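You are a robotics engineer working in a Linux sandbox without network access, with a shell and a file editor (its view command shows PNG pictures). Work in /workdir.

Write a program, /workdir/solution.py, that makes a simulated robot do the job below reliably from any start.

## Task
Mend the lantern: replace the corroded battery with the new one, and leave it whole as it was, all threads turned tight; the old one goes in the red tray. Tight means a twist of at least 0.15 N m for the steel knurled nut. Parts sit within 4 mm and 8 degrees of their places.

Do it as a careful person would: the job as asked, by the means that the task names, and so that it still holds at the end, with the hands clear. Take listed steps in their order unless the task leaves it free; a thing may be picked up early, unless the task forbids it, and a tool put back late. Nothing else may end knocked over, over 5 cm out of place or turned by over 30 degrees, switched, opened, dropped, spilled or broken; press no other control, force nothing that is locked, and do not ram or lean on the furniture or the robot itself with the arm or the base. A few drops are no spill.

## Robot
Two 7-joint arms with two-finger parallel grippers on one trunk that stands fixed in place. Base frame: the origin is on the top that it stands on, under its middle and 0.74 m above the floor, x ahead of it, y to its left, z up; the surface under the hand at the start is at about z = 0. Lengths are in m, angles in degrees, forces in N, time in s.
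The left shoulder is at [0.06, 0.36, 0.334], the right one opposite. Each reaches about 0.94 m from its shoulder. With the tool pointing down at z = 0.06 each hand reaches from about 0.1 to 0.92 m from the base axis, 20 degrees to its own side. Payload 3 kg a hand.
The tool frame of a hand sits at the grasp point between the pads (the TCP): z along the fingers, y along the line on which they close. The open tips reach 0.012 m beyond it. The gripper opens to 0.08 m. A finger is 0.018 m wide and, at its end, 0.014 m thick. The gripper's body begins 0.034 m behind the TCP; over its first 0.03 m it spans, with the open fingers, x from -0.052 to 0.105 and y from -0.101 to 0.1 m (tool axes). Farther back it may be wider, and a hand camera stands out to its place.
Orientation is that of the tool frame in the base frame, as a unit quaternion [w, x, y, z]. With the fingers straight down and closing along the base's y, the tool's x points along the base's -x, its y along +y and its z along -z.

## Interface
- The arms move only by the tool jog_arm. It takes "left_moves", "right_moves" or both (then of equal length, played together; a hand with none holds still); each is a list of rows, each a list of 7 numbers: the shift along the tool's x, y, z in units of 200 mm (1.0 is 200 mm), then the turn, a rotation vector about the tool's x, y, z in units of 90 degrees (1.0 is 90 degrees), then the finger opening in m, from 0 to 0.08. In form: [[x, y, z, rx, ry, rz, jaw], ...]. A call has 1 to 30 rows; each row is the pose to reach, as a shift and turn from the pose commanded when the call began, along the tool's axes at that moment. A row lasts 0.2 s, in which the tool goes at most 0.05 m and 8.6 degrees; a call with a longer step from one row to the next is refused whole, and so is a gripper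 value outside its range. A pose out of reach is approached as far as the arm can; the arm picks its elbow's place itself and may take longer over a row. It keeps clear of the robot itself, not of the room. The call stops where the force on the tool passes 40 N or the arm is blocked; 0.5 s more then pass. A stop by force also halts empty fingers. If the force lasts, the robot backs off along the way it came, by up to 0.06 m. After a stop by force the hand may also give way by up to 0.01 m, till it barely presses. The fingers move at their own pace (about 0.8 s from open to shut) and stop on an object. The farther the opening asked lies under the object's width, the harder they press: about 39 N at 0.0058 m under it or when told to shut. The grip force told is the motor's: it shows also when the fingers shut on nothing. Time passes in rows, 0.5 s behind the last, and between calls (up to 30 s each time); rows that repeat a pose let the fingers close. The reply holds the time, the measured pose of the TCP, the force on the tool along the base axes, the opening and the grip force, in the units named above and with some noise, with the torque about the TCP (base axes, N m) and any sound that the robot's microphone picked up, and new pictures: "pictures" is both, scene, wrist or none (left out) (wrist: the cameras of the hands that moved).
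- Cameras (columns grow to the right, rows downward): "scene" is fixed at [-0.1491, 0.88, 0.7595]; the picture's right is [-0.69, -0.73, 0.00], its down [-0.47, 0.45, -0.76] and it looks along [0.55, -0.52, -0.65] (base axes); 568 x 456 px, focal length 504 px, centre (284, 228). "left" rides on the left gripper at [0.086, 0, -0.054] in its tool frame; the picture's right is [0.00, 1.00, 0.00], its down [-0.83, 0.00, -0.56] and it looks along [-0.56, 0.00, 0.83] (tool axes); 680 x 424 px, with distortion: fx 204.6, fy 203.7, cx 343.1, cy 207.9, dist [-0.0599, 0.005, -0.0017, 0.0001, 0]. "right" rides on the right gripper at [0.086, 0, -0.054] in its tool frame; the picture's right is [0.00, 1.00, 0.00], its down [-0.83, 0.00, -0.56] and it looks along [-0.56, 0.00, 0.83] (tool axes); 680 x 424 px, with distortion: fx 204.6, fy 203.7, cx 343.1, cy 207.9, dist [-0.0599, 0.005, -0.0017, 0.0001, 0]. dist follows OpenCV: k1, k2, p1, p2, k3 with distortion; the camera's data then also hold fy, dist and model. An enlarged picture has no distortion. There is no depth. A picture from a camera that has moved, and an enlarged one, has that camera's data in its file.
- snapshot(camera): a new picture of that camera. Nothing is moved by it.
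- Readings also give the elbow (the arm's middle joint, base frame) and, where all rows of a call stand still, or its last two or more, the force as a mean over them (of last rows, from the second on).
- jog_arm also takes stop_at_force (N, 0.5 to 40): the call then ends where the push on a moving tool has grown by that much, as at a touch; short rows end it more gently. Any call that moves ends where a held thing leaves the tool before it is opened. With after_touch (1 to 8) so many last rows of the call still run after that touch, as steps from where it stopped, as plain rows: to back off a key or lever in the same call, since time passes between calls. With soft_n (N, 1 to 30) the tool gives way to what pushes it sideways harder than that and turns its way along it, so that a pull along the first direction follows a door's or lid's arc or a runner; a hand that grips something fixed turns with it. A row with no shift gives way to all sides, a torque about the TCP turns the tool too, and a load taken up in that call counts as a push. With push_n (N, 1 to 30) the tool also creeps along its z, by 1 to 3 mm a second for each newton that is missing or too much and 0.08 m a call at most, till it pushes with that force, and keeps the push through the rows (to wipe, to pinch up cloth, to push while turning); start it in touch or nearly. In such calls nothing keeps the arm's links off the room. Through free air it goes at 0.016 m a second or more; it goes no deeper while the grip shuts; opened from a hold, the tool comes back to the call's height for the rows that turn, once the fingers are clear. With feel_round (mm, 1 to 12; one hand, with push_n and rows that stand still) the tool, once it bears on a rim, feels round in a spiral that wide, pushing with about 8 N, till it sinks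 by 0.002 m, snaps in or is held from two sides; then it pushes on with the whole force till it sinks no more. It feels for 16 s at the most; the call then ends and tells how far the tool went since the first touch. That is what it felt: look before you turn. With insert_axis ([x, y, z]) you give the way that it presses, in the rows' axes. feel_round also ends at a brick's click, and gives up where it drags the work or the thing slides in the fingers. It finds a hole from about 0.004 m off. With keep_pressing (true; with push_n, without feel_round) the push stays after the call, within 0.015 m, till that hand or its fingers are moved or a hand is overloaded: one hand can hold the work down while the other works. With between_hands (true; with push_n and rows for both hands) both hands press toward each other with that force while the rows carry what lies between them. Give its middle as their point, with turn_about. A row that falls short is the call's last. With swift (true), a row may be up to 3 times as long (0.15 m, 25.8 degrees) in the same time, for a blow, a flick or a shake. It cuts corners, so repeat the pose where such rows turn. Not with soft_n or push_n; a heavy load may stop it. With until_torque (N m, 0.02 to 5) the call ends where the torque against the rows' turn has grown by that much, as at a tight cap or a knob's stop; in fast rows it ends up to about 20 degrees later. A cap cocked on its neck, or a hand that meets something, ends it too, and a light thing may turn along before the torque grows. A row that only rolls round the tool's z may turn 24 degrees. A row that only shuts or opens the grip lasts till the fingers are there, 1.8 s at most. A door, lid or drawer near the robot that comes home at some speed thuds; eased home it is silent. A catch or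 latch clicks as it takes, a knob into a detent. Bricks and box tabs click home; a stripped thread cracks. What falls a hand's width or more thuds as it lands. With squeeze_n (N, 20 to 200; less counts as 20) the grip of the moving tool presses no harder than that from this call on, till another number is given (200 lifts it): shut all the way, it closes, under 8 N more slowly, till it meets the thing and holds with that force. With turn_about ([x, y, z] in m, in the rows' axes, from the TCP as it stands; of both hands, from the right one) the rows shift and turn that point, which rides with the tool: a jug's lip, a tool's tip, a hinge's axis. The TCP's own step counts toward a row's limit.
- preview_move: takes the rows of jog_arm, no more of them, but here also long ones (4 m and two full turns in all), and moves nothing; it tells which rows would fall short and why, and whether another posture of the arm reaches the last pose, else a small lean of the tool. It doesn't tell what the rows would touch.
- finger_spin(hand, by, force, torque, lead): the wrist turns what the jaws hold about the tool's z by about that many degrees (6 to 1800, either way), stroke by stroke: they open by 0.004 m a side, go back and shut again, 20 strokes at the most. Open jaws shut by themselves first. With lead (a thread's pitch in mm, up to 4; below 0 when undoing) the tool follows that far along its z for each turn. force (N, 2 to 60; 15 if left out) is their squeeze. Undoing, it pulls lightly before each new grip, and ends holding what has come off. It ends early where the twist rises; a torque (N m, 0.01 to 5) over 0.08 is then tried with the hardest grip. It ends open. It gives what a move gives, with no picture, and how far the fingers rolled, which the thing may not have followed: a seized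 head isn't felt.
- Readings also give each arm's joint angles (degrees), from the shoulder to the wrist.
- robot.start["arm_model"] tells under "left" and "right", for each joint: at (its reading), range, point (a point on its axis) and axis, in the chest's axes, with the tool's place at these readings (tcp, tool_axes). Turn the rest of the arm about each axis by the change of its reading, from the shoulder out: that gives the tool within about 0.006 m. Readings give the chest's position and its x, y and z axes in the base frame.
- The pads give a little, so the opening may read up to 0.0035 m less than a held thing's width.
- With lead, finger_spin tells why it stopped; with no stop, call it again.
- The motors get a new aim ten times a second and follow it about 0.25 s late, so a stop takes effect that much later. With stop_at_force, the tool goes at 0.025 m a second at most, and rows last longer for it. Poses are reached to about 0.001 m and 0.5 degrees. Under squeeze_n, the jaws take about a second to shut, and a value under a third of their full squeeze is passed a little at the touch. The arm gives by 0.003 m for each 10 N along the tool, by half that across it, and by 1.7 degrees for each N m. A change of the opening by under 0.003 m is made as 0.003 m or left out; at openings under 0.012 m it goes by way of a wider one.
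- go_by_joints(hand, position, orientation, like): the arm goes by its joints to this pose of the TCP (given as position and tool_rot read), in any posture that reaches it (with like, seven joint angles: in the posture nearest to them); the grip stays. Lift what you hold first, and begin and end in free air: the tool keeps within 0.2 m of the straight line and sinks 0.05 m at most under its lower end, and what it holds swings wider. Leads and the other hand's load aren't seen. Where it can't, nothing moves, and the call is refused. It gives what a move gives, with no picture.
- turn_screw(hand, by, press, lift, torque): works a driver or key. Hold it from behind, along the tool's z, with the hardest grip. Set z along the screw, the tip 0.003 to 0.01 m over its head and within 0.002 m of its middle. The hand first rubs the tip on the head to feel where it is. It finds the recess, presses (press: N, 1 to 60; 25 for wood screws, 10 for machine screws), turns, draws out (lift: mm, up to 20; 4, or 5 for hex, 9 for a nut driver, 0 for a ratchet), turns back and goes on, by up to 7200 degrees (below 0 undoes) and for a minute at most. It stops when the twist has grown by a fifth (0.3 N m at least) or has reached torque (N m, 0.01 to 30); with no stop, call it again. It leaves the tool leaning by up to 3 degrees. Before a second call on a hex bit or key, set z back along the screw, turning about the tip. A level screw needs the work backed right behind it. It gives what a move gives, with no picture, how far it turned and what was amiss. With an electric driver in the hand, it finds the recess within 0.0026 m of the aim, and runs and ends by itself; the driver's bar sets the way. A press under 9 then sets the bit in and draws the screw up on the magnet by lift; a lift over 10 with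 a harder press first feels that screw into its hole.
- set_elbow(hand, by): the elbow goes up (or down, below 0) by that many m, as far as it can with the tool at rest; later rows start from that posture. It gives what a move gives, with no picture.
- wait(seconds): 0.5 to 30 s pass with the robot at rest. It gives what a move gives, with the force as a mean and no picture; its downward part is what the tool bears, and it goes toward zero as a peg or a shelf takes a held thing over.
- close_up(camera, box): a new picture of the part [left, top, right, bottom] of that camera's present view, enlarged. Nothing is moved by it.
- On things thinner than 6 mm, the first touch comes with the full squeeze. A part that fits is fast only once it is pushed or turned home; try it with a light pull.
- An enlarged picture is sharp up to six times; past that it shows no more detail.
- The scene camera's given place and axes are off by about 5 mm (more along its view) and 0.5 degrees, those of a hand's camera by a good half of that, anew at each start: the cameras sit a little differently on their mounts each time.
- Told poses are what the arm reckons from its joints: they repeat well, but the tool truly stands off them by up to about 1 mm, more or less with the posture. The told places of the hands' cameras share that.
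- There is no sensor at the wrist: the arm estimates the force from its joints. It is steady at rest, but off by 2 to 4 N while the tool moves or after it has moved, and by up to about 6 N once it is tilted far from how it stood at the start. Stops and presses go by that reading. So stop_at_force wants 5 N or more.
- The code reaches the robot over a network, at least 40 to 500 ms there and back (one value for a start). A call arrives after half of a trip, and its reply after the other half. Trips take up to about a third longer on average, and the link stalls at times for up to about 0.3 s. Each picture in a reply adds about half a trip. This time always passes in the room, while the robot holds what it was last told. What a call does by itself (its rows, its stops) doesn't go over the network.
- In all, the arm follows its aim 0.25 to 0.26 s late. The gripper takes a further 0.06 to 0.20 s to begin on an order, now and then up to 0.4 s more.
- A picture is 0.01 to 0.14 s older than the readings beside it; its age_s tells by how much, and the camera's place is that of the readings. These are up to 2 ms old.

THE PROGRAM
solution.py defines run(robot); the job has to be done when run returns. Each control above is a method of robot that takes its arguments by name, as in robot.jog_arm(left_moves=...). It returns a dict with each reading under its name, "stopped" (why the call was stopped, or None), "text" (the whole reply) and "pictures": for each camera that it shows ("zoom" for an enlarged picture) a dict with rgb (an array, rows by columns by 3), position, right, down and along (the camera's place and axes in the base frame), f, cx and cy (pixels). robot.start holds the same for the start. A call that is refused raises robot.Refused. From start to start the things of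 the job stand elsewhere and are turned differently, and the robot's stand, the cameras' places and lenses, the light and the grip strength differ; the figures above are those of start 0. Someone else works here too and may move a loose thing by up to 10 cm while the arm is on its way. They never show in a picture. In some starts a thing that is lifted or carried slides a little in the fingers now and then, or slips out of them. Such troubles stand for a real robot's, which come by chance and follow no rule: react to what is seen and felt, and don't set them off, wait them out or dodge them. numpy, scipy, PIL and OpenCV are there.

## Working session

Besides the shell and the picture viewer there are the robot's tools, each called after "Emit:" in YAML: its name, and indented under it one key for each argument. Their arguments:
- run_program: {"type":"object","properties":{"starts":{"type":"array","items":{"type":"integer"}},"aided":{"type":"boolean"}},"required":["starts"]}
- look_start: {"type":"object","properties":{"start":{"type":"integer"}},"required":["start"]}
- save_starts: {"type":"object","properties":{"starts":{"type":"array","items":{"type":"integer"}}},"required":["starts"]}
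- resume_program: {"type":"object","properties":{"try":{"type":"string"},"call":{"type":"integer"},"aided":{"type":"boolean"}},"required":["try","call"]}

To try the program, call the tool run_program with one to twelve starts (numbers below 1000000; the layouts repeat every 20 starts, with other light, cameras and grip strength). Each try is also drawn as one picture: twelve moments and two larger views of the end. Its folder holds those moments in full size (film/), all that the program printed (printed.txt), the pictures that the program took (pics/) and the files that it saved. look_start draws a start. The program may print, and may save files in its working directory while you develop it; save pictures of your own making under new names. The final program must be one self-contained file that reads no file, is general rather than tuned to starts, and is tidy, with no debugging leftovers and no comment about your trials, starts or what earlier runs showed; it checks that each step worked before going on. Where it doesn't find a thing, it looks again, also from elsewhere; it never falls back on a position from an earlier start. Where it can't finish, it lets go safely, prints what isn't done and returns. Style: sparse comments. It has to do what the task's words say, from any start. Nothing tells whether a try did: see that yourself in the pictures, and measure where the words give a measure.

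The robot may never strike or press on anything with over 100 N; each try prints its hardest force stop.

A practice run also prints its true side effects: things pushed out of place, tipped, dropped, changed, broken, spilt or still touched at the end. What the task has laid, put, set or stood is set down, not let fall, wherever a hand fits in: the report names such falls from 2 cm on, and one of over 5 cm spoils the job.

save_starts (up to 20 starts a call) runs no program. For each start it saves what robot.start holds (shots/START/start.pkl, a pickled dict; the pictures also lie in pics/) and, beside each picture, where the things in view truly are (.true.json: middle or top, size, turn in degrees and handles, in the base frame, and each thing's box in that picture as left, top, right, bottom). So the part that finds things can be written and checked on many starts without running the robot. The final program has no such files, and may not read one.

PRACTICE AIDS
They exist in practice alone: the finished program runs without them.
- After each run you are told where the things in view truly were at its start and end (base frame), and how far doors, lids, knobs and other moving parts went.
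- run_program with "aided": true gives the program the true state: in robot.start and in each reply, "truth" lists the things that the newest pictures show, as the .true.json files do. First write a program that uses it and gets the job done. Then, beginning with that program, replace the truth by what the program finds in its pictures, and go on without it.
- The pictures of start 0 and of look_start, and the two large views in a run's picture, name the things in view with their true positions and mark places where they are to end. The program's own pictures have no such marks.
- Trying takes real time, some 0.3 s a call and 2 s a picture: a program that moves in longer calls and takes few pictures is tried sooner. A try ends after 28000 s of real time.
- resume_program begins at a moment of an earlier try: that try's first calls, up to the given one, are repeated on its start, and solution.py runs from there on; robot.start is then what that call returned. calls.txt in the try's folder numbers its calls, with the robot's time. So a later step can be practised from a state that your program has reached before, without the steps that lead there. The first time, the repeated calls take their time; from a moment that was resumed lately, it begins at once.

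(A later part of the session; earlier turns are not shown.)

```bash
cd /workdir && cat src/motion.py src/camera.py
```

```text
from functools import cached_property, lru_cache

import cv2
import numpy as np
from scipy import ndimage
from scipy.spatial import ConvexHull
from scipy.spatial.transform import Rotation

UP = np.array([0.0, 0.0, 1.0])
DOWN = np.diag([-1.0, 1.0, -1.0])


class Trouble(Exception):
    pass


def turn(axis, degrees):
    return Rotation.from_euler(axis, degrees, degrees=True).as_matrix()


def down(yaw, pitch=0.0):
    """Fingers down, hand camera looking toward yaw; pitch leans the wrist that way too."""
    return turn('z', yaw) @ turn('y', pitch) @ DOWN


def wrap(angle, period=360.0):
    return (angle + period / 2) % period - period / 2


def heading(v):
    return np.degrees(np.arctan2(v[..., 1], v[..., 0]))


def yaw_of(R):
    return heading(R[:, 1]) - 90


def rotvec(R):
    return Rotation.from_matrix(R).as_rotvec()


def spin(v):
    return Rotation.from_rotvec(v).as_matrix()


class Pose:
    def __init__(self, p, R=np.eye(3)):
        self.p, self.R = np.array(p, float), R

    def __matmul__(self, other):
        return Pose(self.place(other.p), self.R @ other.R)

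    def place(self, points):
        return np.asarray(points, float) @ self.R.T + self.p

    def local(self, points):
        return (np.asarray(points, float) - self.p) @ self.R

    def inverse(self):
        return Pose(self.local(np.zeros(3)), self.R.T)

    def nudged(self, d):
        return Pose(self.p + d[:3], spin(d[3:]) @ self.R)

    def way_to(self, other):
        return np.concatenate([other.p - self.p, rotvec(other.R @ self.R.T)])

    def apart(self, other):
        """Distance and angle."""
        d = self.way_to(other)
        return np.array([np.linalg.norm(d[:3]), np.degrees(np.linalg.norm(d[3:]))])

    def raised(self, height):
        return Pose(self.p + UP * height, self.R)

    def at_least(self, z):
        return self.raised(max(z - self.p[2], 0))

    def backed(self, length):
        return Pose(self.p - self.R[:, 2] * length, self.R)

    def turned(self, degrees):
        return Pose(self.p, turn('z', degrees) @ self.R)

    @property
    def yaw(self):
        return heading(self.R[:, 0])


def standing(x, y, z=0.0, yaw=0.0):
    return Pose([x, y, z], turn('z', yaw))


class Arm:
    WRIST, CRANK = 0.207, 0.088
    FOREARM = np.array([(inward, side, rise) for inward, rise in ((0.04, -0.05), (0.09, -0.065), (0.14, -0.045), (0.18, -0.01))
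                        for side in (-0.07, -0.035, 0, 0.035, 0.07)])

    def __init__(self, robot, hand):
        self.robot, self.hand, self.jaw = robot, hand, 0.08
        self.shoulder = np.add(robot.start['chest position'], robot.start['arm_model'][hand]['point'][0])
        self.mid_roll = -45 if hand == 'left' else 45
        self.read(robot.start)
        self.aim = self.tool

    def read(self, reply):
        w, x, y, z = reply[self.hand + '_tool_rot']
        self.tool = Pose(reply[self.hand + '_position'], Rotation.from_quat([x, y, z, w]).as_matrix())
        self.width, self.load = reply[self.hand + '_width'], reply[self.hand + '_ft_force'][2]
        return reply['stopped']

    def reaches(self, p, R, margin=0.0):
        """Whether the tool can stand at p, and come to it from above."""
        to_shoulder = self.shoulder - p + self.WRIST * R[:, 2] - np.multiply.outer(np.linspace(0, 0.16, 5), UP)[:, None]
        along = to_shoulder @ R[:, 2]
        span = np.hypot(along, np.sqrt(np.sum(to_shoulder ** 2, -1) - along ** 2) - self.CRANK)
        roll = wrap(yaw_of(R) - heading(p - self.shoulder) - self.mid_roll)
        return np.all((span > 0.219 + margin) & (span < 0.67 - margin), 0) & (np.abs(roll) < 154 - 800 * margin)

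    def forearm(self, p, R):
        """Points under the wrist and the forearm while the tool is at p."""
        wrist = p - self.WRIST * R[:, 2]
        inward = (self.shoulder - wrist) * [1, 1, 0]
        inward /= np.linalg.norm(inward, axis=-1, keepdims=True)
        axes = np.stack(np.broadcast_arrays(inward, np.cross(UP, inward), UP), -2)
        return wrist[..., None, :] + self.FOREARM @ axes

    def polar(self, pose):
        """The wrist's bearing, distance and height from the shoulder, the tool's lean, and its roll."""
        wrist = pose.backed(self.WRIST).p - self.shoulder
        R = turn('z', -heading(wrist)) @ pose.R
        lean = np.cross(R[:, 2], UP)
        lean /= np.sinc(np.arccos(min(-R[2, 2], 1)) / np.pi)
        roll = wrap(yaw_of(spin(-lean) @ R) - self.mid_roll)
        return np.array([heading(wrist), np.hypot(*wrist[:2]), wrist[2], *lean, roll])

    def from_polar(self, bearing, distance, height, *lean_and_roll):
        *lean, roll = lean_and_roll
        arm = Pose(self.shoulder, turn('z', bearing)) @ Pose([distance, 0, height], spin(lean) @ down(roll + self.mid_roll))
        return arm.backed(-self.WRIST)

    def steps(self, way, step, arc=False):
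        """Poses along the way, no more than step apart; with arc, the way leads round the shoulder."""
        poses = []
        for start, end in zip(way, way[1:]):
            def pose(t):
                if arc:
                    return self.from_polar(*(self.polar(start) * (1 - t) + self.polar(end) * t))
                return start.nudged(start.way_to(end) * t)

            pace = 100 * np.max([pose(t).apart(pose(t + 0.01)) for t in (0, 0.5, 0.99)], 0)
            n = max(1, int(np.ceil(np.max(pace / [step, min(8.0, step * 400)]))))
            poses += [pose(k / n) for k in range(1, n + 1)]
        return poses

    def row(self, pose, jaw):
        step = self.aim.inverse() @ pose
        return [*(step.p / 0.2).tolist(), *(rotvec(step.R) / (np.pi / 2)).tolist(), float(jaw)]

    def jog(self, poses_and_jaws, pressing=False, **options):
        """Returns whether a touch ended the move. Rows count from the commanded pose, which aim keeps track of."""
        rows = [self.row(*item) for item in poses_and_jaws]
        stopped = self.read(self.robot.jog_arm(**{self.hand + '_moves': rows}, **options))
        self.aim, self.jaw = poses_and_jaws[-1]
        miss = np.max(self.aim.apart(self.tool) / [0.002, 1.7]) * (not pressing)
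        self.aim = self.aim.nudged(self.aim.way_to(self.tool) * (1.0 if stopped or miss > 1 else 0.0 if pressing else 0.3))
        if stopped and 'force on the tool changed' in stopped:
            return True
        if stopped or miss > 3:
            raise Trouble(stopped or 'the arm fell short')
        return False

    def go(self, *way, jaw=None, step=0.04, arc=False, **options):
        poses = self.steps([self.aim, *way], step, arc)
        jaw = self.jaw if jaw is None else jaw
        return any(self.jog([(pose, jaw) for pose in poses[k:k + 30]], **options) for k in range(0, len(poses), 30))

    def grip(self, jaw):
        self.jog([(self.aim, jaw)] * 2)


COLOURS = ('green', 'orange', 'red', 'dark', 'steel', 'grey', 'bench', 'tape')
BENCH = np.array([-0.055, 0.115])


def ramp(value, zero, one):
    return np.clip((value - zero) / (one - zero), 0, 1)


def chroma(rgb):
    return -np.diff(np.log(rgb + 8), axis=-1)


class Lens:
    """What is learnt about a camera: how it sits off its told place, and its colour cast."""

    def __init__(self):
        self.mount, self.cast = np.zeros(6), np.zeros(2)


class View:
    def __init__(self, picture, lens, hidden_by=()):
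        self.rgb = np.array(picture['rgb'][..., :3], np.float32)
        self.smooth = cv2.GaussianBlur(self.rgb, (0, 0), 0.8)
        self.size = np.array(self.rgb.shape[1::-1])
        axes = np.array([picture['right'], picture['down'], picture['along']], float)
        self.told = Pose(picture['position'], Rotation.from_matrix(axes.T).as_matrix())
        self.focal = np.array([picture['f'], picture.get('fy') or picture['f']], float)
        self.centre = np.array([picture['cx'], picture['cy']], float) - PIXEL
        self.dist = np.array(picture.get('dist', np.zeros(5)), float)
        self.lens, self.hidden_by = lens, list(hidden_by)

    @cached_property
    def colours(self):
        """How much each pixel looks like each of COLOURS."""
        level = self.smooth.mean(2)
        rg, gb = np.moveaxis(chroma(self.smooth) - self.lens.cast, 2, 0)
        tint = np.hypot(rg, gb)
        off_bench = np.hypot((gb - rg - BENCH[1] + BENCH[0]) / 2, (rg + gb - BENCH.sum()) / 2.5)
        bench = ramp(off_bench, 0.055, 0.025) * ramp(level, 50, 75)
        return np.array([
            ramp(rg, -0.15, -0.32),
            ramp(rg, 0.2, 0.4) * ramp(gb - 0.4 * rg, -0.03, 0.1),
            ramp(rg, 0.25, 0.5) * ramp(gb - 0.4 * rg, 0.05, -0.08),
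            ramp(level, 160, 60) * ramp(tint, 0.4, 0.2) * (1 - bench),
            np.maximum(ramp(level, 70, 110) * ramp(tint, 0.25, 0.12) * ramp(gb - rg, 0.14, 0.07), ramp(level, 215, 240)),
            ramp(tint, 0.35, 0.2) * (1 - bench),
            bench,
            ramp(gb - rg, 0.15, 0.25) * ramp(rg + gb, 0.1, 0.2) * ramp(rg, -0.15, -0.08) * ramp(level, 50, 75)], np.float32)

    @cached_property
    def bare(self):
        level = self.smooth.mean(2)
        spotless = ramp(level / (cv2.morphologyEx(level, cv2.MORPH_CLOSE, np.ones((13, 13))) + 1), 0.6, 0.8)
        return cv2.erode(cv2.medianBlur(self.colours[-2] + self.colours[-1], 5) * spotless, np.ones((3, 3)))

    def camera(self, extra=0.0):
        d = self.lens.mount + extra
        return self.told @ Pose(d[:3], spin(d[3:]))

    def project(self, points, extra=0.0):
        q = self.camera(extra).local(points)
        depth = np.maximum(q[..., 2], 1e-4)
        x, y = q[..., 0] / depth, q[..., 1] / depth
        k1, k2, p1, p2, k3 = self.dist
        r = np.minimum(x * x + y * y, 9.0)
        gain = 1 + r * (k1 + r * (k2 + r * k3))
        uv = np.stack([x * gain + 2 * p1 * x * y + p2 * (r + 2 * x * x),
                       y * gain + p1 * (r + 2 * y * y) + 2 * p2 * x * y], -1)
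        return np.clip(uv * self.focal + self.centre, -1e4, 1e4)

    def inside(self, uv, margin=2):
        return np.all((uv > margin) & (uv < self.size - 1 - margin), -1)

    def unhidden(self, points, things):
        eye, seen = self.camera().p, np.ones(len(points), bool)
        for shape, pose in [*things, *self.hidden_by]:
            seen &= ~shape.hides(pose.local(points), pose.local(eye))
        return seen


PIXEL = 0.0


def lookup(image, uv, outside=0.0):
    flat = uv.astype(np.float32).reshape(-1, uv.shape[-2], 2)
    out = cv2.remap(image, flat, None, cv2.INTER_LINEAR, borderValue=(outside,) * 4)
    return out.reshape(uv.shape[:-1] + image.shape[2:])


def grid(centre, half, cell, z):
    x = centre[0] + np.arange(-half[0], half[0] + cell / 2, cell)
    y = centre[1] + np.arange(-half[1], half[1] + cell / 2, cell)
    return np.stack(np.broadcast_arrays(x[:, None], y[None, :], z), -1)
```

```bash
cd /workdir && cat src/shape.py src/parts.py
```

```text
def box(x, y, z, corner=0.0):
    """Corner points in mm; x and y are half sizes or ranges, z is a range."""
    spans = [(-s, s) if np.isscalar(s) else s for s in (x, y, z)]
    rounding = [(1, 0, 0), (0, 1, 0), (0, 0, 1), (.707, .707, 0), (.707, 0, .707), (0, .707, .707)]
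    return np.unique([[spans[k][s[k]] + (2 * s[k] - 1) * corner * (d[k] - 1) for k in range(3)]
                      for s in np.ndindex(2, 2, 2) for d in rounding], axis=0)


def ring(x, radius, z, n=24):
    a = np.arange(n) * 2 * np.pi / n
    return np.stack([x + radius * np.cos(a), radius * np.sin(a), np.full(n, float(z))], -1)


def lathe(x, *profile):
    return np.vstack([ring(x, radius, z) for radius, z in profile])


def patch(x, y, z):
    return np.array([[x[0], -y, z], [x[1], -y, z], [x[1], y, z], [x[0], y, z]], float)


class Shape:
    """Convex pieces (colour, points in mm), and outlines on upward faces with their colour on the left."""

    def __init__(self, pieces, marks=()):
        self.pieces, self.marks, self.planes, edges, tints = pieces, marks, [], [], []
        for colour, points in pieces:
            hull = ConvexHull(points / 1000)
            self.planes.append(np.unique(hull.equations.round(6), axis=0))
            for i, k in np.ndindex(len(hull.simplices), 3):
                j = hull.neighbors[i, k]
                m, n = hull.equations[[i, j], :3]
                if j > i and m @ n < 0.9999:
                    edges.append([*hull.points[np.delete(hull.simplices[i], k)], m, n, (m + n) / 2])
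                    tints.append(COLOURS.index(colour))
        for colour, points in marks:
            for a, b in zip(points / 1000, np.roll(points, -1, 0) / 1000):
                edges.append([a, b, UP, UP, np.cross(b - a, UP) / np.linalg.norm(b - a)])
                tints.append(COLOURS.index(colour))
        self.a, self.b, self.m, self.n, self.out = np.array(edges).transpose(1, 0, 2)
        self.tint, self.bend = np.array(tints), np.sum(self.m * self.n, 1)
        self.corners = np.vstack([points for _, points in pieces]) / 1000

    def hides(self, points, eye):
        hidden = np.zeros(len(points), bool)
        for planes in self.planes:
            start = points @ planes[:, :3].T + planes[:, 3] + 0.0002
            rise = (eye - points) @ planes[:, :3].T
            t = -start / np.where(np.abs(rise) < 1e-12, 1e-12, rise)
            hidden |= np.where(rise < 0, t, 0).max(1, initial=0) < np.where(rise >= 0, t, 1).min(1, initial=1)
        return hidden

    @cached_property
    def cloud(self):
        points = np.linspace(self.a, self.b, 11).reshape(-1, 3)
        points = np.vstack([points * [k, k, 1] for k in (1, 0.5, 0)])
        return points[np.unique((points / 0.012).round(), axis=0, return_index=True)[1]]

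    @cached_property
    def from_above(self):
        """Points on the upper side with their colours, and points just beside the shape."""
        low, high = self.corners.min(0), self.corners.max(0)
        cell = np.sqrt(np.prod((high - low)[:2])) / 14
        points = grid((low + high) / 2, (high - low) / 2 + 2.5 * cell, cell, -1.0)
        tint = np.full(points.shape[:2], -1)
        for (colour, _), planes in zip(self.pieces, self.planes):
            slope = np.where(np.abs(planes[:, 2]) < 1e-6, 1e-9, planes[:, 2])
            z = -(points[..., :2] @ planes[:, :2].T + planes[:, 3]) / slope
            top = np.where(slope > 0, z, 9).min(2)
            higher = (top > np.where(slope < 0, z, -9).max(2)) & (top > points[..., 2])
            points[higher, 2], tint[higher] = top[higher], COLOURS.index(colour)
        for colour, outline in self.marks:
            a = outline / 1000
            left = np.cross(np.roll(a, -1, 0) - a, points[..., None, :] - a)[..., 2] > 0
            tint[left.all(2) & (np.abs(points[..., 2] - a[0, 2]) < 0.002)] = COLOURS.index(colour)
        gap, nearest = ndimage.distance_transform_edt(tint < 0, return_indices=True)
        points[..., 2] = points[tuple(nearest)][..., 2]
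        return points[tint >= 0], tint[tint >= 0], points[(gap > 1.2) & (gap < 2.3)]

    def outline(self, pose, view, spacing, others=()):
        """Points on the edges in view, the outward way in the picture, and the colour that ends there (-1: none)."""
        sight = pose.local(view.camera().p) - self.a
        first, second = np.sum(self.m * sight, 1) > 0, np.sum(self.n * sight, 1) > 0
        crease = first & second & (self.bend < 0.5)
        shown = np.flatnonzero((first != second) | crease | (first & (self.bend == 1)))
        a, b = pose.place(self.a[shown]), pose.place(self.b[shown])
        length = np.clip(np.linalg.norm(view.project(a) - view.project(b), axis=1), 1e-6, 600)
        ends = np.cumsum(length)
        at = np.arange(0, ends[-1], spacing)
        k = np.searchsorted(ends, at)
        points = b[k] + (a - b)[k] * ((ends[k] - at) / length[k])[:, None]
        uv = view.project(points)
        across = (view.project(points + (b - a)[k] * 0.01) - uv)[:, ::-1] * [-1, 1]
        outward = view.project(points + self.out[shown[k]] @ pose.R.T * 1e-4) - uv
        across *= (np.sign(np.sum(across * outward, 1)) / (np.linalg.norm(across, axis=1) + 1e-12))[:, None]
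        keep = view.inside(uv) & view.unhidden(points, [(self, pose), *others])
        return points[keep], across[keep], np.where(crease, -1, self.tint)[shown[k]][keep]


def nearest_edges(view, uv, across, tint, reach):
    """For each point the offset in pixels to the likeliest edge across it, and a weight for that."""
    offsets = np.arange(-reach - 3, reach + 3.1, 0.5)
    line = uv[:, None] + offsets[:, None] * across[:, None]
    side = across[:, None, ::-1] * [-1, 1]
    profile = sum(lookup(view.smooth, line + k * side) for k in (-1.2, 0, 1.2)) / 3
    slope = np.linalg.norm(profile[:, 6:-4] - profile[:, 4:-6], axis=2)
    before, here, after = slope[:, :-2], slope[:, 1:-1], slope[:, 2:]
    strength = here / (profile[:, 6:-6].mean(2) + 40)
    agrees = np.zeros_like(here)
    for k in set(tint) - {-1}:
        colour = lookup(view.colours[k], line[tint == k])
        agrees[tint == k] = colour[:, 1:-11] - colour[:, 11:-1]
    peak = (here > before) & (here >= after) & (strength > 0.025) & view.inside(line[:, 6:-6])
    worth = peak * strength / (strength + 0.1) * np.clip(0.25 + agrees, 0.03, 1)
    offsets = offsets[6:-6]
    k = np.argmax(worth * np.exp(-0.5 * (offsets / (0.7 * reach)) ** 2), 1)
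    i = np.arange(len(uv))
    bow = np.minimum(before - 2 * here + after, -1e-6)[i, k]
    return offsets[k] + np.clip(0.25 * (before - after)[i, k] / bow, -0.5, 0.5), worth[i, k]


FLAT = np.diag([0.02, 0.02, 0, 0, 0, 0.3])
FREE = np.diag([0.02, 0.02, 0.02, 0.2, 0.2, 0.3])
MOUNT = np.array([0.003, 0.003, 0.003, 0.006, 0.006, 0.006])


def fit(shape, pose, views, doubt=FLAT, others=(), reach=0.004, calibrate=False):
    """Move the pose till the shape's edges lie on the pictures'; returns it and the share that do."""
    moved, share, lens = np.zeros(6), 0.0, views[0].lens
    for stage in (1, 1, 0.7, 0.5, 0.35, 0.25, 0.15, 0.1, 0, 0):
        H, g = np.eye(12), -np.concatenate([moved, lens.mount / MOUNT * calibrate])
        hits, total = 0.0, 1e-9
        for view in views:
            scale = view.focal[0] / np.linalg.norm(pose.place(shape.corners.mean(0)) - view.camera().p)
            span = int(np.clip(reach * stage * scale, 2, 30))
            points, across, tint = shape.outline(pose, view, 3, others)
            if len(points) < 5:
                continue
            uv = view.project(points)
            offset, worth = nearest_edges(view, uv, across, tint, span)
            shifts = [view.project(pose.nudged(d * 1e-3).place(pose.local(points))) for d in doubt.T]
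            shifts += [view.project(points, d * 1e-3) for d in np.diag(MOUNT)] if calibrate else [uv] * 6
            J = np.sum((np.array(shifts) - uv) * across, 2).T * 1e3
            weight = worth / (1 + (offset / (0.35 * span)) ** 2) / span
            H += J.T @ (J * weight[:, None])
            g += J.T @ (offset * weight)
            hits += np.sum((worth > 0) & (np.abs(offset) < max(1.0, 0.0003 * scale)))
            total += len(points)
        step = np.linalg.solve(H, g)
        pose, moved, share = pose.nudged(doubt @ step[:6]), moved + step[:6], hits / total
        lens.mount += step[6:] * MOUNT
    return pose, share


def likeness(shape, R, places, views):
    """How well the colours seen agree with the shape standing at each of the places."""
    points, tint, beside = shape.from_above
    kinds, counts = np.unique(tint, return_counts=True)
    scores, weights = [], []
    for view in views:
        uv = view.project(places[:, None] + points @ R.T)
        shares = [lookup(view.colours[k], uv[:, tint == k]).mean(1) for k in kinds]
        around = lookup(view.colours[kinds[0]], view.project(places[:, None] + beside @ R.T)).mean(1)
        inner = np.exp(np.average(np.log(np.array(shares) + 0.05), 0, np.sqrt(counts)))
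        scores.append(inner * (1 - 0.8 * around))
        weights.append(view.inside(uv).mean(1) ** 2)
    return np.sum(np.multiply(scores, weights), 0) / (np.sum(weights, 0) + 0.3)


def search(shape, views, centre, half, z=0.0, others=(), period=360, tries=4):
    """The best fit of the shape standing within half of the centre, and the share of its edges found."""
    points, tint, _ = shape.from_above
    cell = min(np.ptp(points[:, :2], axis=0).min() / 6, 0.008)
    places = grid(centre, half, cell, z)
    key = points[tint == tint.min()]
    seen = [lookup(v.colours[tint.min()], v.project(places + UP * np.median(key[:, 2])), np.nan) for v in views]
    away = ndimage.distance_transform_edt(np.nansum(np.subtract(seen, 0.5), 0) <= 0) * cell
    places = places[away < np.hypot(*key[:, :2].T).min() + 1.5 * cell]
    yaws = np.arange(0, period, 12)
    scores = np.array([likeness(shape, turn('z', yaw), places, views) for yaw in yaws]) if len(places) else np.zeros(1)
    found = [(0.0, None, 0.0)]
    while len(found) <= tries and scores.max() > max(0.2, found[-1][0]):
        i, j = np.unravel_index(scores.argmax(), scores.shape)
        scores[np.ix_(np.abs(wrap(yaws - yaws[i], period)) < 30, np.linalg.norm(places - places[j], axis=1) < 0.02)] = 0
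        pose, share = fit(shape, standing(*places[j], yaws[i]), views, others=others, reach=0.008)
        found.append((share * likeness(shape, pose.R, pose.p[None], views)[0], pose, share))
        found.sort(key=lambda f: f[0])
    return found[-1][1:]


STUD, STUD_TOP, THREAD, LEAD = 43, 0.147, 0.006, 0.001
HOVER, STROKE, NUT_OPENING = 0.06, 40, 0.029
PROBES = [turn('z', 360 * k / n)[:, 0] * radius for radius, n in ((0.0015, 6), (0.003, 12)) for k in range(n)]


def holes(colour, radius, z, xs=(-STUD, STUD)):
    return [(colour, ring(x, radius, z)[::-1]) for x in xs]


def lamp(*profile):
    return lathe(0, *profile)[:, [0, 2, 1]] * [1, -1, 1] + [0, 0, 40]


BATTERY = Shape([('grey', box(23.5, 23.5, (0, 100), 2)), *[('steel', lathe(x, (2.8, 100), (2.8, 105.5))) for x in (-13, 13)]],
                [('red', patch((-21.3, -5), 19.5, 100))])
BODY = Shape([('orange', box(52, 29, (0, 78))), ('orange', lamp((23.3, 29), (37.4, 61.3))),
              ('dark', lamp((39.7, 61.3), (39.7, 75.5))),
              *[('steel', lathe(x, (3, 78), (3, 146.2), (2.2, 147))) for x in (-STUD, STUD)]],
             [('dark', patch((-24.7, 24.7), 24.7, 78)), ('red', patch((-38.4, -28.2), 20.1, 78))])
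BRIDGE = Shape([('green', box(48.5, 10, (0, 12)))],
               holes('green', 3.9, 12) + holes('green', 3.9, 12, (-12.5, 12.5))
               + [('orange', patch(x, 4, 12)) for x in ((-39.3, -18.2), (18.2, 39.3))])
HOOD = Shape([('orange', box(53, 29, (0, 47)))], holes('orange', 4.2, 47))
HANDLE = Shape([('dark', box(52, 12, (0, 6))), ('dark', box(6.7, 40, (0, 6))), ('dark', box(6.7, (33, 40), (6, 31))),
                ('dark', box(6.7, (-40, -33), (6, 31))), ('dark', box(8, 42, (30.5, 44), 3))], holes('dark', 3.7, 6))
NUT = Shape([('steel', lathe(0, (8, 0), (10.8, 2), (10.8, 14)))], holes('steel', 3.1, 14, (0,)))
TRAY = Shape([('red', np.vstack([box(65, 58, (0, 30)), box(58, 65, (0, 30)), box(63, 63, (0, 30))]))])
FILLING = Shape([('grey', box(42, 42, (0, 110)))])


class Part:
    """grip: the tool's pose on the part; seat: the part's pose on the lantern; pose: where it was last seen."""

    def __init__(self, name, shape, width=0.0, grip=(0.0, 0), seat=(0.0, 0.0), period=360):
        self.name, self.shape, self.width, self.period = name, shape, width, period
        self.grip = Pose(UP * grip[0], down(grip[1]))
        self.seat = standing(seat[0], 0, seat[1])
        self.opening = min(width + 0.022, 0.08)
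        self.pose = None
        self.grips = [self.grip]
        if shape is BATTERY:
            self.grips += [Pose(UP * 0.086, down(yaw, pitch)) for pitch in range(0, 51, 10) for yaw in (90, 0, 180, 270)]
        if shape is BODY:
            self.grips = [Pose(self.grip.p, down(90, pitch)) for pitch in (25, 30, 35, 40, 45)]


@lru_cache
def joined(*parts):
    def moved(items, part):
        return [(colour, points + part.seat.p * 1000) for colour, points in items]
    return Shape([item for part in parts for item in moved(part.shape.pieces, part)])


def hand_shape(opening):
    y = opening * 500
    pad = box(9.5, (y, y + 14.5), (-9, 12))
    knuckle = np.vstack([box(9.5, (y + 4, y + 14.5), (-9, -8)), box(11, (y + 12, y + 26), (-24, -22))])
    root = box(12, (y + 2, y + 27), (-38, -23))
    fingers = [piece * [1, side, 1] for piece in (pad, knuckle, root) for side in (1, -1)]
    return Shape([('grey', piece) for piece in (*fingers, box((-30, 22), 100, (-90, -36)))])


@lru_cache
def hand_points(opening):
    """The hand's underside in the tool frame."""
    y = opening / 2
    plates = [((0, s * (y + 0.007)), (0.009, 0.007), 0.012) for s in (1, -1)]
    plates += [((0, s * (y + 0.017)), (0.009, 0.009), -0.01) for s in (1, -1)]
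    plates += [((0, 0), (0.027, 0.103), -0.036), ((-0.04, 0), (0.012, 0.018), -0.045), ((0.085, 0), (0.028, 0.02), -0.043),
               ((0, 0), (0.045, 0.045), -0.09), ((-0.04, 0.04), (0.03, 0.03), -0.118), ((0, 0), (0.055, 0.055), -0.16),
               ((0, 0), (0.055, 0.055), -0.24)]
    spaced = [[np.linspace(c - h, c + h, int(h / 0.011) + 2) for c, h in zip(centre, half)] + [[z]]
              for centre, half, z in plates]
    return np.vstack([np.stack(np.meshgrid(*axes), -1).reshape(-1, 3) for axes in spaced])
```

```bash
cd /workdir && cat src/bench.py src/plan.py src/look.py
```

```text
class Bench:
    """Heights of all that stands on the bench, carved from where the pictures show its bare top."""
    CELL, LEVEL, LEVELS = 0.005, 0.01, 28

    def __init__(self, views, shoulder, known):
        self.cells = grid(shoulder[:2] + [0.3, 0.0], (0.36, 0.55), self.CELL, 0.0)
        self.height = np.full(self.cells.shape[:2], self.LEVELS * self.LEVEL, np.float32)
        for z in np.arange(self.LEVELS)[::-1] * self.LEVEL:
            self.height[np.max([lookup(v.bare, v.project(self.cells + UP * z)) for v in views], 0) > 0.55] = z
        explained = np.max([self.cover(*thing) for thing in known], 0) > 0
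        near = ndimage.binary_dilation(explained, iterations=14)
        explained[near] |= ~np.any([v.unhidden(self.cells[near], known) for v in views], 0)
        self.height[ndimage.distance_transform_edt(~explained) < 4] = 0
        from_column = np.linalg.norm((self.cells - shoulder)[..., :2], axis=2)
        self.height[from_column < 0.11] = self.LEVEL
        self.height[from_column < 0.075] = self.LEVELS * self.LEVEL

    def index(self, points):
        ij = np.round((points[..., :2] - self.cells[0, 0, :2]) / self.CELL).astype(int)
        return tuple(np.moveaxis(np.clip(ij, 0, np.array(self.height.shape) - 1), -1, 0))

    def cover(self, shape, pose):
        height = np.zeros_like(self.height)
        for _, points in shape.pieces:
            corners = pose.place(points / 1000)
            piece = np.zeros_like(height)
            outline = cv2.convexHull(np.stack(self.index(corners)[::-1], -1).astype(np.int32))
            cv2.fillConvexPoly(piece, outline, float(corners[:, 2].max()))
            height = np.maximum(height, piece)
        return height

    def room(self, things):
        """A function that tells how far each point is from anything as high as itself."""
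        height = np.max([self.height, *[self.cover(*thing) for thing in things]], 0)
        levels = np.arange(self.LEVELS + 3) * self.LEVEL
        gaps = np.array([cv2.distanceTransform((height <= max(z - 0.006, 0.001)).astype(np.uint8), cv2.DIST_L2, 5)
                         for z in levels]).clip(0, 40) * self.CELL - self.CELL / 2

        def gap(points):
            level = np.clip(points[..., 2] / self.LEVEL, 0, len(levels) - 1).astype(int)
            return gaps[(level, *self.index(points))].min(-1)
        return gap


def cramp(room):
    return 1000 * np.maximum(0.03 - room, 0) ** 2


class Scene:
    """What is known of the things, and the choice of places and grips with room for the arm."""
    SPARE = 0.008

    def __init__(self, arm):
        self.arm, self.bench = arm, None
        self.body = Part('lantern', BODY, 0.016, (0.162, 90))
        self.old = Part('corroded battery', BATTERY, 0.047, (0.0995, 0), (0, 0.005))
        self.new = Part('new battery', BATTERY, 0.047, (0.0995, 0), (0, 0.005))
        self.bridge = Part('contact bridge', BRIDGE, 0.0194, (0.0145, 0), (0, 0.105), 180)
        self.hood = Part('hood', HOOD, 0.058, (0.04, 0), (0, 0.078), 180)
        self.handle = Part('handle', HANDLE, 0.016, (0.038, 90), (0, 0.125), 180)
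        self.nuts = [Part('nut', NUT, 0.022, (0.016, 0), (x * STUD / 1000, 0.131), 12) for x in (-1, 1)]
        self.tray = Part('red tray', TRAY, period=90)
        self.mounted = [self.old, self.bridge, self.hood, self.handle, *self.nuts]
        self.parts = [self.body, *self.mounted, self.new, self.tray]
        self.whole = joined(self.body, self.hood, self.handle, *self.nuts)

    def things(self, *without):
        return [(part.shape, part.pose) for part in self.parts if part.pose and part not in without]

    def put_lantern(self, pose):
        for part in self.mounted:
            part.pose = pose @ (self.body.pose.inverse() @ part.pose if part.pose else part.seat)
        self.body.pose = pose

    def seat(self, part):
        return (self.body.pose @ part.seat).raised(part.proud)

    def seated(self, part):
        off = self.seat(part).inverse() @ part.pose
        return part in self.mounted and np.linalg.norm(off.p) < 0.0035 and off.R[2, 2] > 0.998

    def in_tray(self, part):
        return np.abs(self.tray.pose.local(part.pose.p)[:2]).max() < 0.045

    def room(self, *without):
        return self.bench.room(self.things(*without))

    def clearance(self, gap, p, R, opening):
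        return np.minimum(gap(p[..., None, :] + hand_points(opening) @ R.T), gap(self.arm.forearm(p, R)))

    def spots(self, shape, grips, gap, places, yaws):
        """Poses of the shape at which all its grips are in reach, with the room that shape and arm have there."""
        found = []
        for yaw in yaws:
            R = turn('z', yaw)
            free = places[gap(places[:, None]) > 0.01]
            free = free[np.all([self.arm.reaches(free + R @ grip.p, R @ grip.R, self.SPARE) for grip, _ in grips], 0)]
            rooms = np.min([gap(free[:, None] + shape.cloud @ R.T)]
                           + [self.clearance(gap, free + R @ grip.p, R @ grip.R, opening) for grip, opening in grips], 0)
            found += [(Pose(p, R), room) for p, room in zip(free, rooms) if room > 0.006]
        return found

    def parking(self, part, grips):
        """A free place on the bench, near the lantern."""
        gap = self.bench.room([*self.things(part), (FILLING, self.tray.pose)])
        places = self.bench.cells[::2, ::2].reshape(-1, 3)
        found = self.spots(part.shape, [(grip, part.opening) for grip in grips], gap, places, range(0, 360, 20))
        if not found:
            raise Trouble(f'no free place for the {part.name}')
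        return min(found, key=lambda f: cramp(f[1]) + np.linalg.norm(f[0].p - self.body.pose.p)
                   + 0.0003 * abs(wrap(f[0].yaw - part.pose.yaw)))[0]

    def best_grip(self, part, grips, gap, *other_poses):
        """Of the grips, the earliest with room for the arm, and its cost."""
        costs = []
        for k, grip in enumerate(grips):
            tools = [(pose @ grip).backed(back) for pose in (part.pose, *other_poses) for back in (0, HOVER)]
            if not all(self.arm.reaches(tool.p, tool.R, 0.004 * (grip is not part.grip)) for tool in tools):
                costs.append(np.inf)
                continue
            room = min(self.clearance(gap, tool.p, tool.R, part.opening) for tool in tools)
            costs.append(cramp(room) + 0.001 * k + 0.6 * (grip is not part.grip) if room > 0.002 else np.inf)
        return grips[np.argmin(costs)], min(costs)

    def work_place(self, hold):
        """Where the upright hand reaches the whole lantern, with a free way there."""
        gap, start = self.room(self.body, *self.mounted), self.body.pose
        grips = [(hold, self.body.opening)] + [(part.seat @ part.grip, part.opening) for part in (self.old, self.handle)]
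        grips += [(nut.seat @ nut.grip.turned(side * STROKE), NUT_OPENING) for nut in self.nuts for side in (-1, 1)]
        places = grid(start.p + [0.08, 0, 0], (0.14, 0.2), 0.01, 0.0).reshape(-1, 3)
        found = self.spots(self.whole, grips, gap, places, start.yaw + np.arange(-60, 61, 10))

        def own_cost(pose, room):
            return cramp(room) + np.linalg.norm(pose.p - start.p) + 0.0005 * abs(wrap(pose.yaw - start.yaw))

        best = (np.inf, None)
        for pose, room in sorted(found, key=lambda f: own_cost(*f))[:400]:
            if own_cost(pose, room) > best[0]:
                break
            way = np.array([gap((tool @ hold.inverse()).place(self.whole.cloud))
                            for tool in self.arm.steps([start @ hold, pose @ hold], 0.015)])
            fetch = self.best_grip(self.new, self.new.grips, self.bench.room([(BODY, pose)]))[1]
            best = min(best, (own_cost(pose, room) + np.mean(cramp(way)) + cramp(2 * way.min()) + fetch, pose),
                       key=lambda b: b[0])
        if best[1] is None:
            raise Trouble('no free place to work on the lantern')
        return best[1]

    def tray_place(self, hold):
        """The tool's pose that stands the old battery in the tray, leaning no more than reach demands."""
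        gap, best = self.room(self.old), (np.inf, None)
        places = self.tray.pose.place(grid((0, 0), (0.02, 0.02), 0.01, 0.004).reshape(-1, 3))
        outward = turn('z', heading(self.tray.pose.p - self.arm.shoulder))[:, 1]
        for lean in range(0, 17, 2):
            for yaw in range(0, 360, 15):
                R = spin(outward * np.radians(lean)) @ turn('z', yaw)
                lowest = (BATTERY.corners @ R.T)[:, 2].min()
                tools = places + R @ hold.p - UP * lowest
                costs = (cramp(self.clearance(gap, tools, R @ hold.R, self.old.opening)) + 0.01 * lean
                         + np.linalg.norm(places - self.tray.pose.p, axis=1) + 0.0001 * abs(wrap(yaw - self.old.pose.yaw)))
                costs[~self.arm.reaches(tools, R @ hold.R, self.SPARE)] = np.inf
                best = min(best, (costs.min(), Pose(tools[costs.argmin()], R @ hold.R)), key=lambda b: b[0])
        if best[1] is None:
            raise Trouble('the tray is out of reach')
        return best[1]


class Watcher(Scene):
    """Keeps the scene up to date with the left hand's camera."""
    HIGH = 0.33

    def __init__(self, robot):
        super().__init__(Arm(robot, 'left'))
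        self.robot, self.lens, self.missing = robot, Lens(), []
        self.wide = View(robot.start['pictures']['left'], self.lens)
        self.eye = self.arm.tool.inverse() @ self.wide.told
        self.area = self.arm.shoulder * [1, 1, 0] + [0.2, 0.05, 0]

    def picture(self, *things):
        """The hand camera's view, enlarged on the things if any are given."""
        hand = [(hand_shape(self.arm.width), self.arm.tool)]
        if not things:
            return View(self.robot.snapshot(camera='left')['pictures']['left'], self.lens, hand)
        self.wide.told, size = self.arm.tool @ self.eye, self.wide.size
        uv = np.clip(self.wide.project(np.vstack([pose.place(shape.corners) for shape, pose in things])), 0, size)
        half = size * np.clip(np.max((np.ptp(uv, axis=0) + 40) / size), 0.2, 0.95) / 2
        middle = np.clip((uv.min(0) + uv.max(0)) / 2, half, size - half)
        box = np.concatenate([middle - half, middle + half]).round().astype(int).tolist()
        return View(self.robot.close_up(camera='left', box=box)['pictures']['zoom'], self.lens, hand)

    def look_from(self, tool, *things):
        self.arm.go(self.arm.aim.at_least(self.HIGH), tool, arc=True)
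        return self.picture(*things)

    def lose(self, part):
        self.missing.append(part)
        raise Trouble(f'the {part.name} is not where it was')

    def survey(self):
        stands = ((0.28, 0.22, 0.33, 30, 25), (0.3, -0.06, 0.33, -15, 25), (0.41, 0.04, 0.36, -175, 0))
        views = [self.look_from(Pose(self.arm.shoulder * [1, 1, 0] + [x, y, z], down(yaw, pitch)))
                 for x, y, z, yaw, pitch in stands]
        ground = grid(self.area + [0.04, 0, 0], (0.15, 0.3), 0.005, 0.0)
        self.lens.cast = np.nanmedian([lookup(chroma(v.smooth), v.project(ground), np.nan) for v in views], (0, 1, 2)) - BENCH
        for part in (self.body, self.new, self.tray):
            if not self.spot(part, views[:2], self.area, (0.2, 0.33)):
                self.find(part)
            elif part is self.body:
                self.put_lantern(fit(self.whole, part.pose, views, reach=0.006, calibrate=True)[0])
        self.bench = Bench(views, self.arm.shoulder, self.things())

    def spot(self, part, views, centre, half):
        """Search the views for a part that stands on the bench."""
        along = [self.body, *self.mounted] if part is self.body else [part]
        shape = joined(*along) if along[1:] else part.shape
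        pose, share = search(shape, views, centre, half, self.things(*along), part.period)
        if share < 0.4:
            return False
        if part is self.body:
            self.put_lantern(pose)
        else:
            change = wrap(pose.yaw - part.pose.yaw) if part.pose else 0.0
            part.pose = pose.turned(wrap(change, part.period) - change)
        return True

    def find(self, part):
        """Look for a part from above, ever farther round its last place."""
        centre = part.pose.p * [1, 1, 0] if part.pose else self.area
        away = (centre - self.arm.shoulder) * [1, 1, 0]
        above = centre + away * (np.clip(0.0, 0.34 / np.linalg.norm(away) - 1, 0.5 / np.linalg.norm(away) - 1)) + UP * self.HIGH
        for half, yaws in ((0.12, (-90, -165)), (0.16, (0, 75)), (0.32, (30, -60, -165))):
            field = (Shape([('grey', box(half * 1000, half * 1000, (0, 100)))]), Pose(centre))
            views = [self.look_from(Pose(above, down(heading(away) + yaw)), field) for yaw in yaws]
            if self.spot(part, views, centre, (half, half)):
                return
        raise Trouble(f'the {part.name} is nowhere to be seen')

    def watch(self):
        """Notice if the bare bench shows where a thing should stand."""
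        view = self.picture()
        for part in (self.new, self.tray, self.hood):
            if part not in self.mounted and part.pose.p[2] < 0.01:
                points = part.pose.place(part.shape.from_above[0])
                shown = view.inside(view.project(points)) & view.unhidden(points, self.things(part))
                if shown.mean() > 0.5 and lookup(view.bare, view.project(points[shown])).mean() > 0.5:
                    self.lose(part)

    def fit_lantern(self, view, *guesses):
        shell = [part for part in (self.hood, self.handle) if part in self.mounted]
        shape = joined(self.body, *shell) if shell else BODY
        pose, share = best_fit(shape, guesses or [self.body.pose], view, others=self.things(self.body, *shell))
        if share < 0.35:
            self.lose(self.body)
        self.put_lantern(pose)

    def see(self, part):
        """Measure the part's place anew, from near by."""
        on_lantern = part is self.body or part in self.mounted
        view = self.picture((part.shape, part.pose), *[(BODY, self.body.pose)] * on_lantern)
        if on_lantern:
            self.fit_lantern(view)
        if part is not self.body:
            pose, share = fit(part.shape, part.pose, [view], others=self.things(part))
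            if share < 0.4:
                self.lose(part)
            part.pose = Pose(pose.p, part.pose.R) if part in self.nuts else pose
        if part is self.new:
            part.pose = max((part.pose.turned(k) for k in (0, 90, 180, 270)),
                            key=lambda pose: likeness(BATTERY, pose.R, pose.p[None], [view])[0])

    def see_on_studs(self, part):
        """Whether a part that fell is on the lantern, at its seat or stuck above it."""
        seat = self.seat(part)
        view = self.picture((part.shape, seat), (BODY, self.body.pose))
        guesses = [seat.raised(height) for height in np.arange(0, min(STUD_TOP - seat.p[2], 0.075) + 0.004, 0.006)]
        pose, share = best_fit(part.shape, guesses, view, STUCK, self.things(part))
        if share > 0.45:
            part.pose = pose
        return share > 0.45
```

```bash
cd /workdir && cat src/job.py
```

```text
class Job(Watcher):
    def __init__(self, robot):
        super().__init__(robot)
        self.held = self.hold = self.sighted = self.home = None
        self.tight = []

    def travel(self, goal):
        """Up, across and down to the goal, high enough to pass over everything."""
        start, cloud = self.arm.aim, hand_points(self.arm.jaw)
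        if self.held:
            cloud = np.vstack([cloud, self.hold.place(self.held.shape.cloud)])
        gap = self.room(self.held)

        def room(tool, sag=0.0):
            return gap(np.vstack([tool.place(cloud), self.arm.forearm(tool.p, tool.R)]) - UP * sag)

        wanted = np.clip(min(room(start), room(goal)), 0.012, 0.025)
        lowest = min(start.p[2], goal.p[2])
        if np.linalg.norm((goal.p - start.p)[:2]) > 0.04:
            lowest = max(lowest, 0.115 - (cloud @ goal.R[2]).min())
        for z in np.arange(lowest, max(lowest, 0.42) + 0.001, 0.01):
            way = [start.at_least(z), goal.at_least(z)]
            if min(room(tool, 0.008) for tool in self.arm.steps(way, 0.015, arc=True)) >= wanted:
                break
        self.arm.go(*way, goal, arc=True)

    def calibrate(self):
        views = []
        for yaw, z in ((-90, 0.25), (0, 0.21), (90, 0.25), (180, 0.22)):
            self.travel(self.body.pose @ Pose([0, 0, z], down(yaw)))
            views.append(self.picture((self.whole, self.body.pose)))
            if yaw == -90:
                self.fit_lantern(views[0])
        self.put_lantern(fit(self.whole, self.body.pose, views, calibrate=True)[0])

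    def approach(self, part, grip, opening):
        self.arm.jaw = opening
        self.travel((part.pose @ grip).backed(HOVER))
        before = part.pose
        self.see(part)
        if before.apart(part.pose)[1] > 20:
            raise Trouble(f'the {part.name} stands turned')
        tool = part.pose @ grip
        self.arm.go(tool.backed(HOVER - 0.015))
        if self.arm.go(tool, step=0.004, stop_at_force=7):
            raise Trouble(f'the hand met something at the {part.name}')

    def close_on(self, part):
        self.arm.grip(0.0)
        if not self.holds(part):
            raise Trouble(f'no grip on the {part.name}')

    def holds(self, part):
        return self.arm.jaw == 0 and -0.005 < self.arm.width - part.width < 0.003

    def take(self, part, grip):
        self.close_on(part)
        off = (part.pose @ grip).local(self.arm.tool.p)
        self.held, self.hold = part, Pose(-off * [1, 0, 1]) @ grip.inverse()

    def sight(self):
        """Note how the part looks in the fingers, to tell later how far it slid."""
        view = self.picture((self.held.shape, self.held.pose))
        tool = view.told @ self.eye.inverse()
        doubt = np.kron(np.eye(2), tool.R) @ np.diag([0.003, 0.001, 0.003, 0.01, 0.02, 0.01])
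        self.sighted = tool.inverse() @ fit(self.held.shape, tool @ self.hold, [view], doubt, self.things(self.held))[0]

    def see_hold(self):
        """Correct the hold for a slide, and measure the lantern in the same picture."""
        part, pose = self.held, self.arm.tool @ self.hold
        view = self.picture((part.shape, pose), (BODY, self.body.pose))
        tool = view.told @ self.eye.inverse()
        before = tool @ self.sighted
        now, share = best_fit(part.shape, [before.raised(-drop) for drop in (0, 0.004, 0.008, 0.012)], view, SLID,
                              self.things(part), 0.003)
        if share < 0.45:
            raise Trouble(f'the {part.name} has shifted in the fingers')
        slide = Pose((now.p - before.p) @ tool.R)
        self.hold, self.sighted = slide @ self.hold, slide @ self.sighted
        part.pose = tool @ self.hold
        self.fit_lantern(view)

    def lower(self, tool, force=6):
        """Down till the load bears; returns by how much the tool stays above its goal."""
        self.arm.go(tool.raised(-0.004), step=0.0025, stop_at_force=force)
        return self.arm.tool.p[2] - tool.p[2]

    def open(self, part):
        self.held = None
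        self.arm.grip(NUT_OPENING if part in self.nuts and part in self.mounted else part.opening)

    def let_go(self, part):
        self.open(part)
        self.arm.go(self.arm.aim.backed(HOVER), step=0.02)
        self.see(part)

    def carry_lantern(self, goal=None):
        """By its handle and just off the bench; with no goal, to where the upright hand reaches it."""
        grip, cost = self.best_grip(self.body, self.body.grips, self.room(self.body, *self.mounted), *[goal] * bool(goal))
        if cost == np.inf:
            raise Trouble('no grip on the lantern is in reach')
        self.approach(self.body, grip, self.body.opening)
        self.watch()
        self.home = self.home or self.body.pose
        goal = goal or self.work_place(grip)
        self.take(self.body, grip)
        self.arm.go(self.arm.aim.raised(0.011), step=0.004)
        self.arm.go((goal @ grip).raised(0.011), step=0.012)
        self.lower(goal @ grip)
        self.put_lantern(goal)
        self.let_go(self.body)

    def at_nut(self, nut, angle=0.0):
        return (standing(*nut.pose.p[:2], self.seat(nut).p[2], self.body.pose.yaw) @ nut.grip).turned(angle)

    def wind(self, nut, degrees):
        nut.slack = min(nut.slack + degrees, THREAD)
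        nut.pose = standing(*nut.pose.p[:2], self.seat(nut).p[2], self.body.pose.yaw)

    def follow(self, nut, angles):
        """See how far the lantern has turned about the nut; the angles are guesses."""
        pivot, before = Pose(nut.pose.p), self.body.pose
        self.fit_lantern(self.picture((BODY, before), (HANDLE, self.handle.pose)),
                         *[pivot.turned(angle) @ pivot.inverse() @ before for angle in angles])
        return wrap(self.body.pose.yaw - before.yaw)

    def spin_nut(self, nut, sign, strokes):
        """Quick strokes on a nut that runs free; a sign above 0 undoes."""
        self.arm.go(self.at_nut(nut, -sign * STROKE), jaw=NUT_OPENING)
        rows, swing = [], sign * np.linspace(-STROKE, STROKE, 5)
        for _ in range(strokes):
            for angle in swing:
                rows.append((self.at_nut(nut, angle), 0.0))
                self.wind(nut, sign * 2 * STROKE / len(swing))
            rows += [(self.at_nut(nut, angle), NUT_OPENING) for angle in swing[::-1]]
        self.arm.jog(rows)
        self.follow(nut, (0, 6 * sign))

    def wrench(self, nut, sign, steps):
        """A slow stroke that presses the lantern to the bench, whose friction then sets the twist.

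        Returns whether the nut took the lantern along under the full push.
        """
        self.arm.go(self.at_nut(nut, -sign * STROKE), jaw=NUT_OPENING)
        self.close_on(nut)
        height, firm = self.arm.tool.p[2], False
        self.arm.go(self.arm.aim.raised(-PUSH), step=0.004, pressing=True)
        self.follow(nut, (0,))
        for _ in range(steps):
            self.arm.go(self.arm.aim.turned(sign * 10), pressing=True)
            followed = self.follow(nut, (0, 5 * sign, 10 * sign))
            self.wind(nut, sign * 10 - followed)
            sunk = height - self.arm.tool.p[2] > 0.003
            firm = sign * followed > 5 and self.arm.load > 17 and not sunk
            if sunk or sign * followed > 5:
                break
        self.arm.go(self.arm.aim.raised(PUSH - 0.001), step=0.004, pressing=True)
        self.open(nut)
        return firm

    def unscrew(self, nut):
        nut.pose = Pose(nut.pose.p, self.body.pose.R)
        self.approach(nut, nut.grip, NUT_OPENING)
        if nut.slack < 30 and self.wrench(nut, 1, 4) and self.wrench(nut, 1, 4):
            raise Trouble('a nut is seized')
        for _ in range(16):
            if nut.slack >= THREAD:
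                self.arm.go(self.at_nut(nut))
                self.take(nut, nut.grip)
                if not self.arm.go(self.arm.aim.raised(0.006), step=0.001, stop_at_force=6):
                    return
                self.open(nut)
            self.spin_nut(nut, 1, 3)
        raise Trouble('a nut does not come off')

    def screw_on(self, nut):
        while nut.slack > 2 * STROKE + 30:
            self.spin_nut(nut, -1, int(min(3, (nut.slack - 30) // (2 * STROKE))))
        while nut.slack > -720:
            if self.wrench(nut, -1, 8):
                nut.slack = 0
                self.tight.append(nut)
                self.arm.go(self.at_nut(nut))
                return
        nut.slack = THREAD
        raise Trouble('a nut does not turn tight')

    def take_off(self, part):
        if part in self.nuts:
            self.unscrew(part)
        else:
            self.approach(part, part.grip, part.opening)
            self.take(part, part.grip)
        self.mounted.remove(part)
        self.arm.go(self.arm.aim.raised(CLEAR - (self.arm.aim @ self.hold).p[2]), step=0.006)
        part.pose = self.arm.tool @ self.hold
        self.watch()

    def set_down(self, tool, floor=0.0):
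        part, pose = self.held, tool @ self.hold
        self.travel(tool.raised(0.04))
        if floor:
            self.see(self.tray)
        if not -0.004 < self.lower(tool) < 0.024:
            raise Trouble(f'the {part.name} does not reach the bench')
        part.pose = standing(*pose.p[:2], floor, pose.yaw)
        self.let_go(part)

    def park(self, part):
        self.set_down(self.parking(part, [self.hold.inverse(), part.grip]) @ self.hold.inverse())

    def pick_up(self, part):
        """Where the plain grip is out of reach, first bring the part to where it is not."""
        for _ in range(3):
            if part in self.nuts:
                grips = [part.grip.turned(wrap(k * side)) for k in range(0, 181, 20) for side in (1, -1)]
                part.pose = part.pose @ self.best_grip(part, grips, self.room(part))[0] @ part.grip.inverse()
            grip, cost = self.best_grip(part, part.grips, self.room(part))
            if cost == np.inf:
                break
            self.approach(part, grip, part.opening)
            self.take(part, grip)
            if grip is part.grip:
                self.sight()
            self.arm.go(self.arm.aim.raised(0.02), step=0.006)
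            if grip is part.grip:
                return
            self.park(part)
        raise Trouble(f'no grip on the {part.name} is in reach')

    def put_on(self, part):
        """Over the studs and down; where it catches on an edge, feel round for the way in."""
        def at(height, shift=np.zeros(3)):
            return self.seat(part).raised(height) @ Pose(shift) @ self.hold.inverse()

        clear = CLEAR - self.seat(part).p[2]
        self.travel(at(clear + 0.022) if part in self.nuts else at(clear) @ Pose([-0.045, 0, 0]))
        self.see_hold()
        self.arm.go(at(clear))
        left = self.lower(at(0))
        for k, shift in enumerate([np.zeros(3), *PROBES]):
            if left < 0.0025:
                break
            self.arm.go(self.arm.aim.raised(0.003))
            if k == 0:
                self.see_hold()
            self.arm.go(at(self.arm.aim.p[2] - at(0).p[2], shift))
            left = self.lower(at(0, shift), 9)
        if abs(left) > 0.0035:
            raise Trouble(f'the {part.name} does not go home')
        part.pose = self.seat(part)
        self.mounted.append(part)

    def remove(self, part):
        if part in self.mounted:
            self.take_off(part)
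            if part is not self.old:
                self.park(part)
        if part is self.old and not self.in_tray(part):
            if not self.held:
                self.pick_up(part)
            self.set_down(self.tray_place(self.hold.inverse()), 0.004)

    def refit(self, part):
        if part in self.mounted and not self.seated(part):
            self.remove(part)
        if part not in self.mounted:
            self.pick_up(part)
            self.put_on(part)
            self.open(part)
        else:
            self.approach(part, part.grip, NUT_OPENING if part in self.nuts else part.opening)
        if part in self.nuts and part not in self.tight:
            self.screw_on(part)
        self.let_go(part)
        if not self.seated(part):
            raise Trouble(f'the {part.name} is off its place')

    def free_hand(self):
        """Set down what the hand still holds, and leave the things."""
        part = self.held
        if part and part not in self.mounted:
            pose = self.arm.tool @ self.hold
            if part is self.body:
                self.put_lantern(standing(*pose.p[:2], 0, pose.yaw))
            else:
                part.pose = pose
            if not self.holds(part):
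                self.missing.append(part)
            elif part is self.body:
                self.lower(part.pose @ self.hold.inverse())
            else:
                return self.park(part)
        self.held = None
        self.arm.go(self.arm.tool, pressing=True)
        self.arm.grip(max(self.arm.jaw, min(self.arm.width + 0.008, 0.08)))
        self.arm.go(self.arm.aim.backed(0.04), step=0.01)

    def recover(self):
        self.free_hand()
        while self.missing:
            part = self.missing[0]
            if part in self.mounted:
                self.mounted.remove(part)
            if part not in (self.body, self.tray) and np.linalg.norm((part.pose.p - self.seat(part).p)[:2]) < 0.06:
                self.arm.jaw = part.opening
                self.travel(self.seat(part).raised(HOVER).at_least(CLEAR - 0.05) @ part.grip)
                if self.see_on_studs(part):
                    self.mounted.append(part)
            if part not in self.mounted:
                self.find(part)
            self.missing = [other for other in self.missing if other is not part]

    def persist(self, step, *args):
        for attempt in range(7, -1, -1):
            try:
                if attempt < 7:
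                    self.recover()
                return step(*args)
            except (Trouble, self.robot.Refused) as trouble:
                if not attempt:
                    raise Trouble(trouble)

    def work(self):
        Arm(self.robot, 'right').go(Pose([0.45, -0.12, 0.40], down(30)), arc=True)
        self.persist(self.survey)
        self.persist(self.carry_lantern)
        self.persist(self.calibrate)
        for part in (*self.nuts, self.handle, self.hood, self.bridge, self.old):
            self.persist(self.remove, part)
        for part in (self.new, self.bridge, self.hood, self.handle, *self.nuts[::-1]):
            self.persist(self.refit, part)
        self.persist(self.carry_lantern, self.home)
        self.arm.go(self.arm.aim.at_least(self.HIGH))


def run(robot):
    job = Job(robot)
    try:
        job.work()
    except (Trouble, robot.Refused) as trouble:
        print('Not done:', trouble)
        try:
            job.free_hand()
        except (Trouble, robot.Refused) as trouble:
            print('The hand is not free:', trouble)
```

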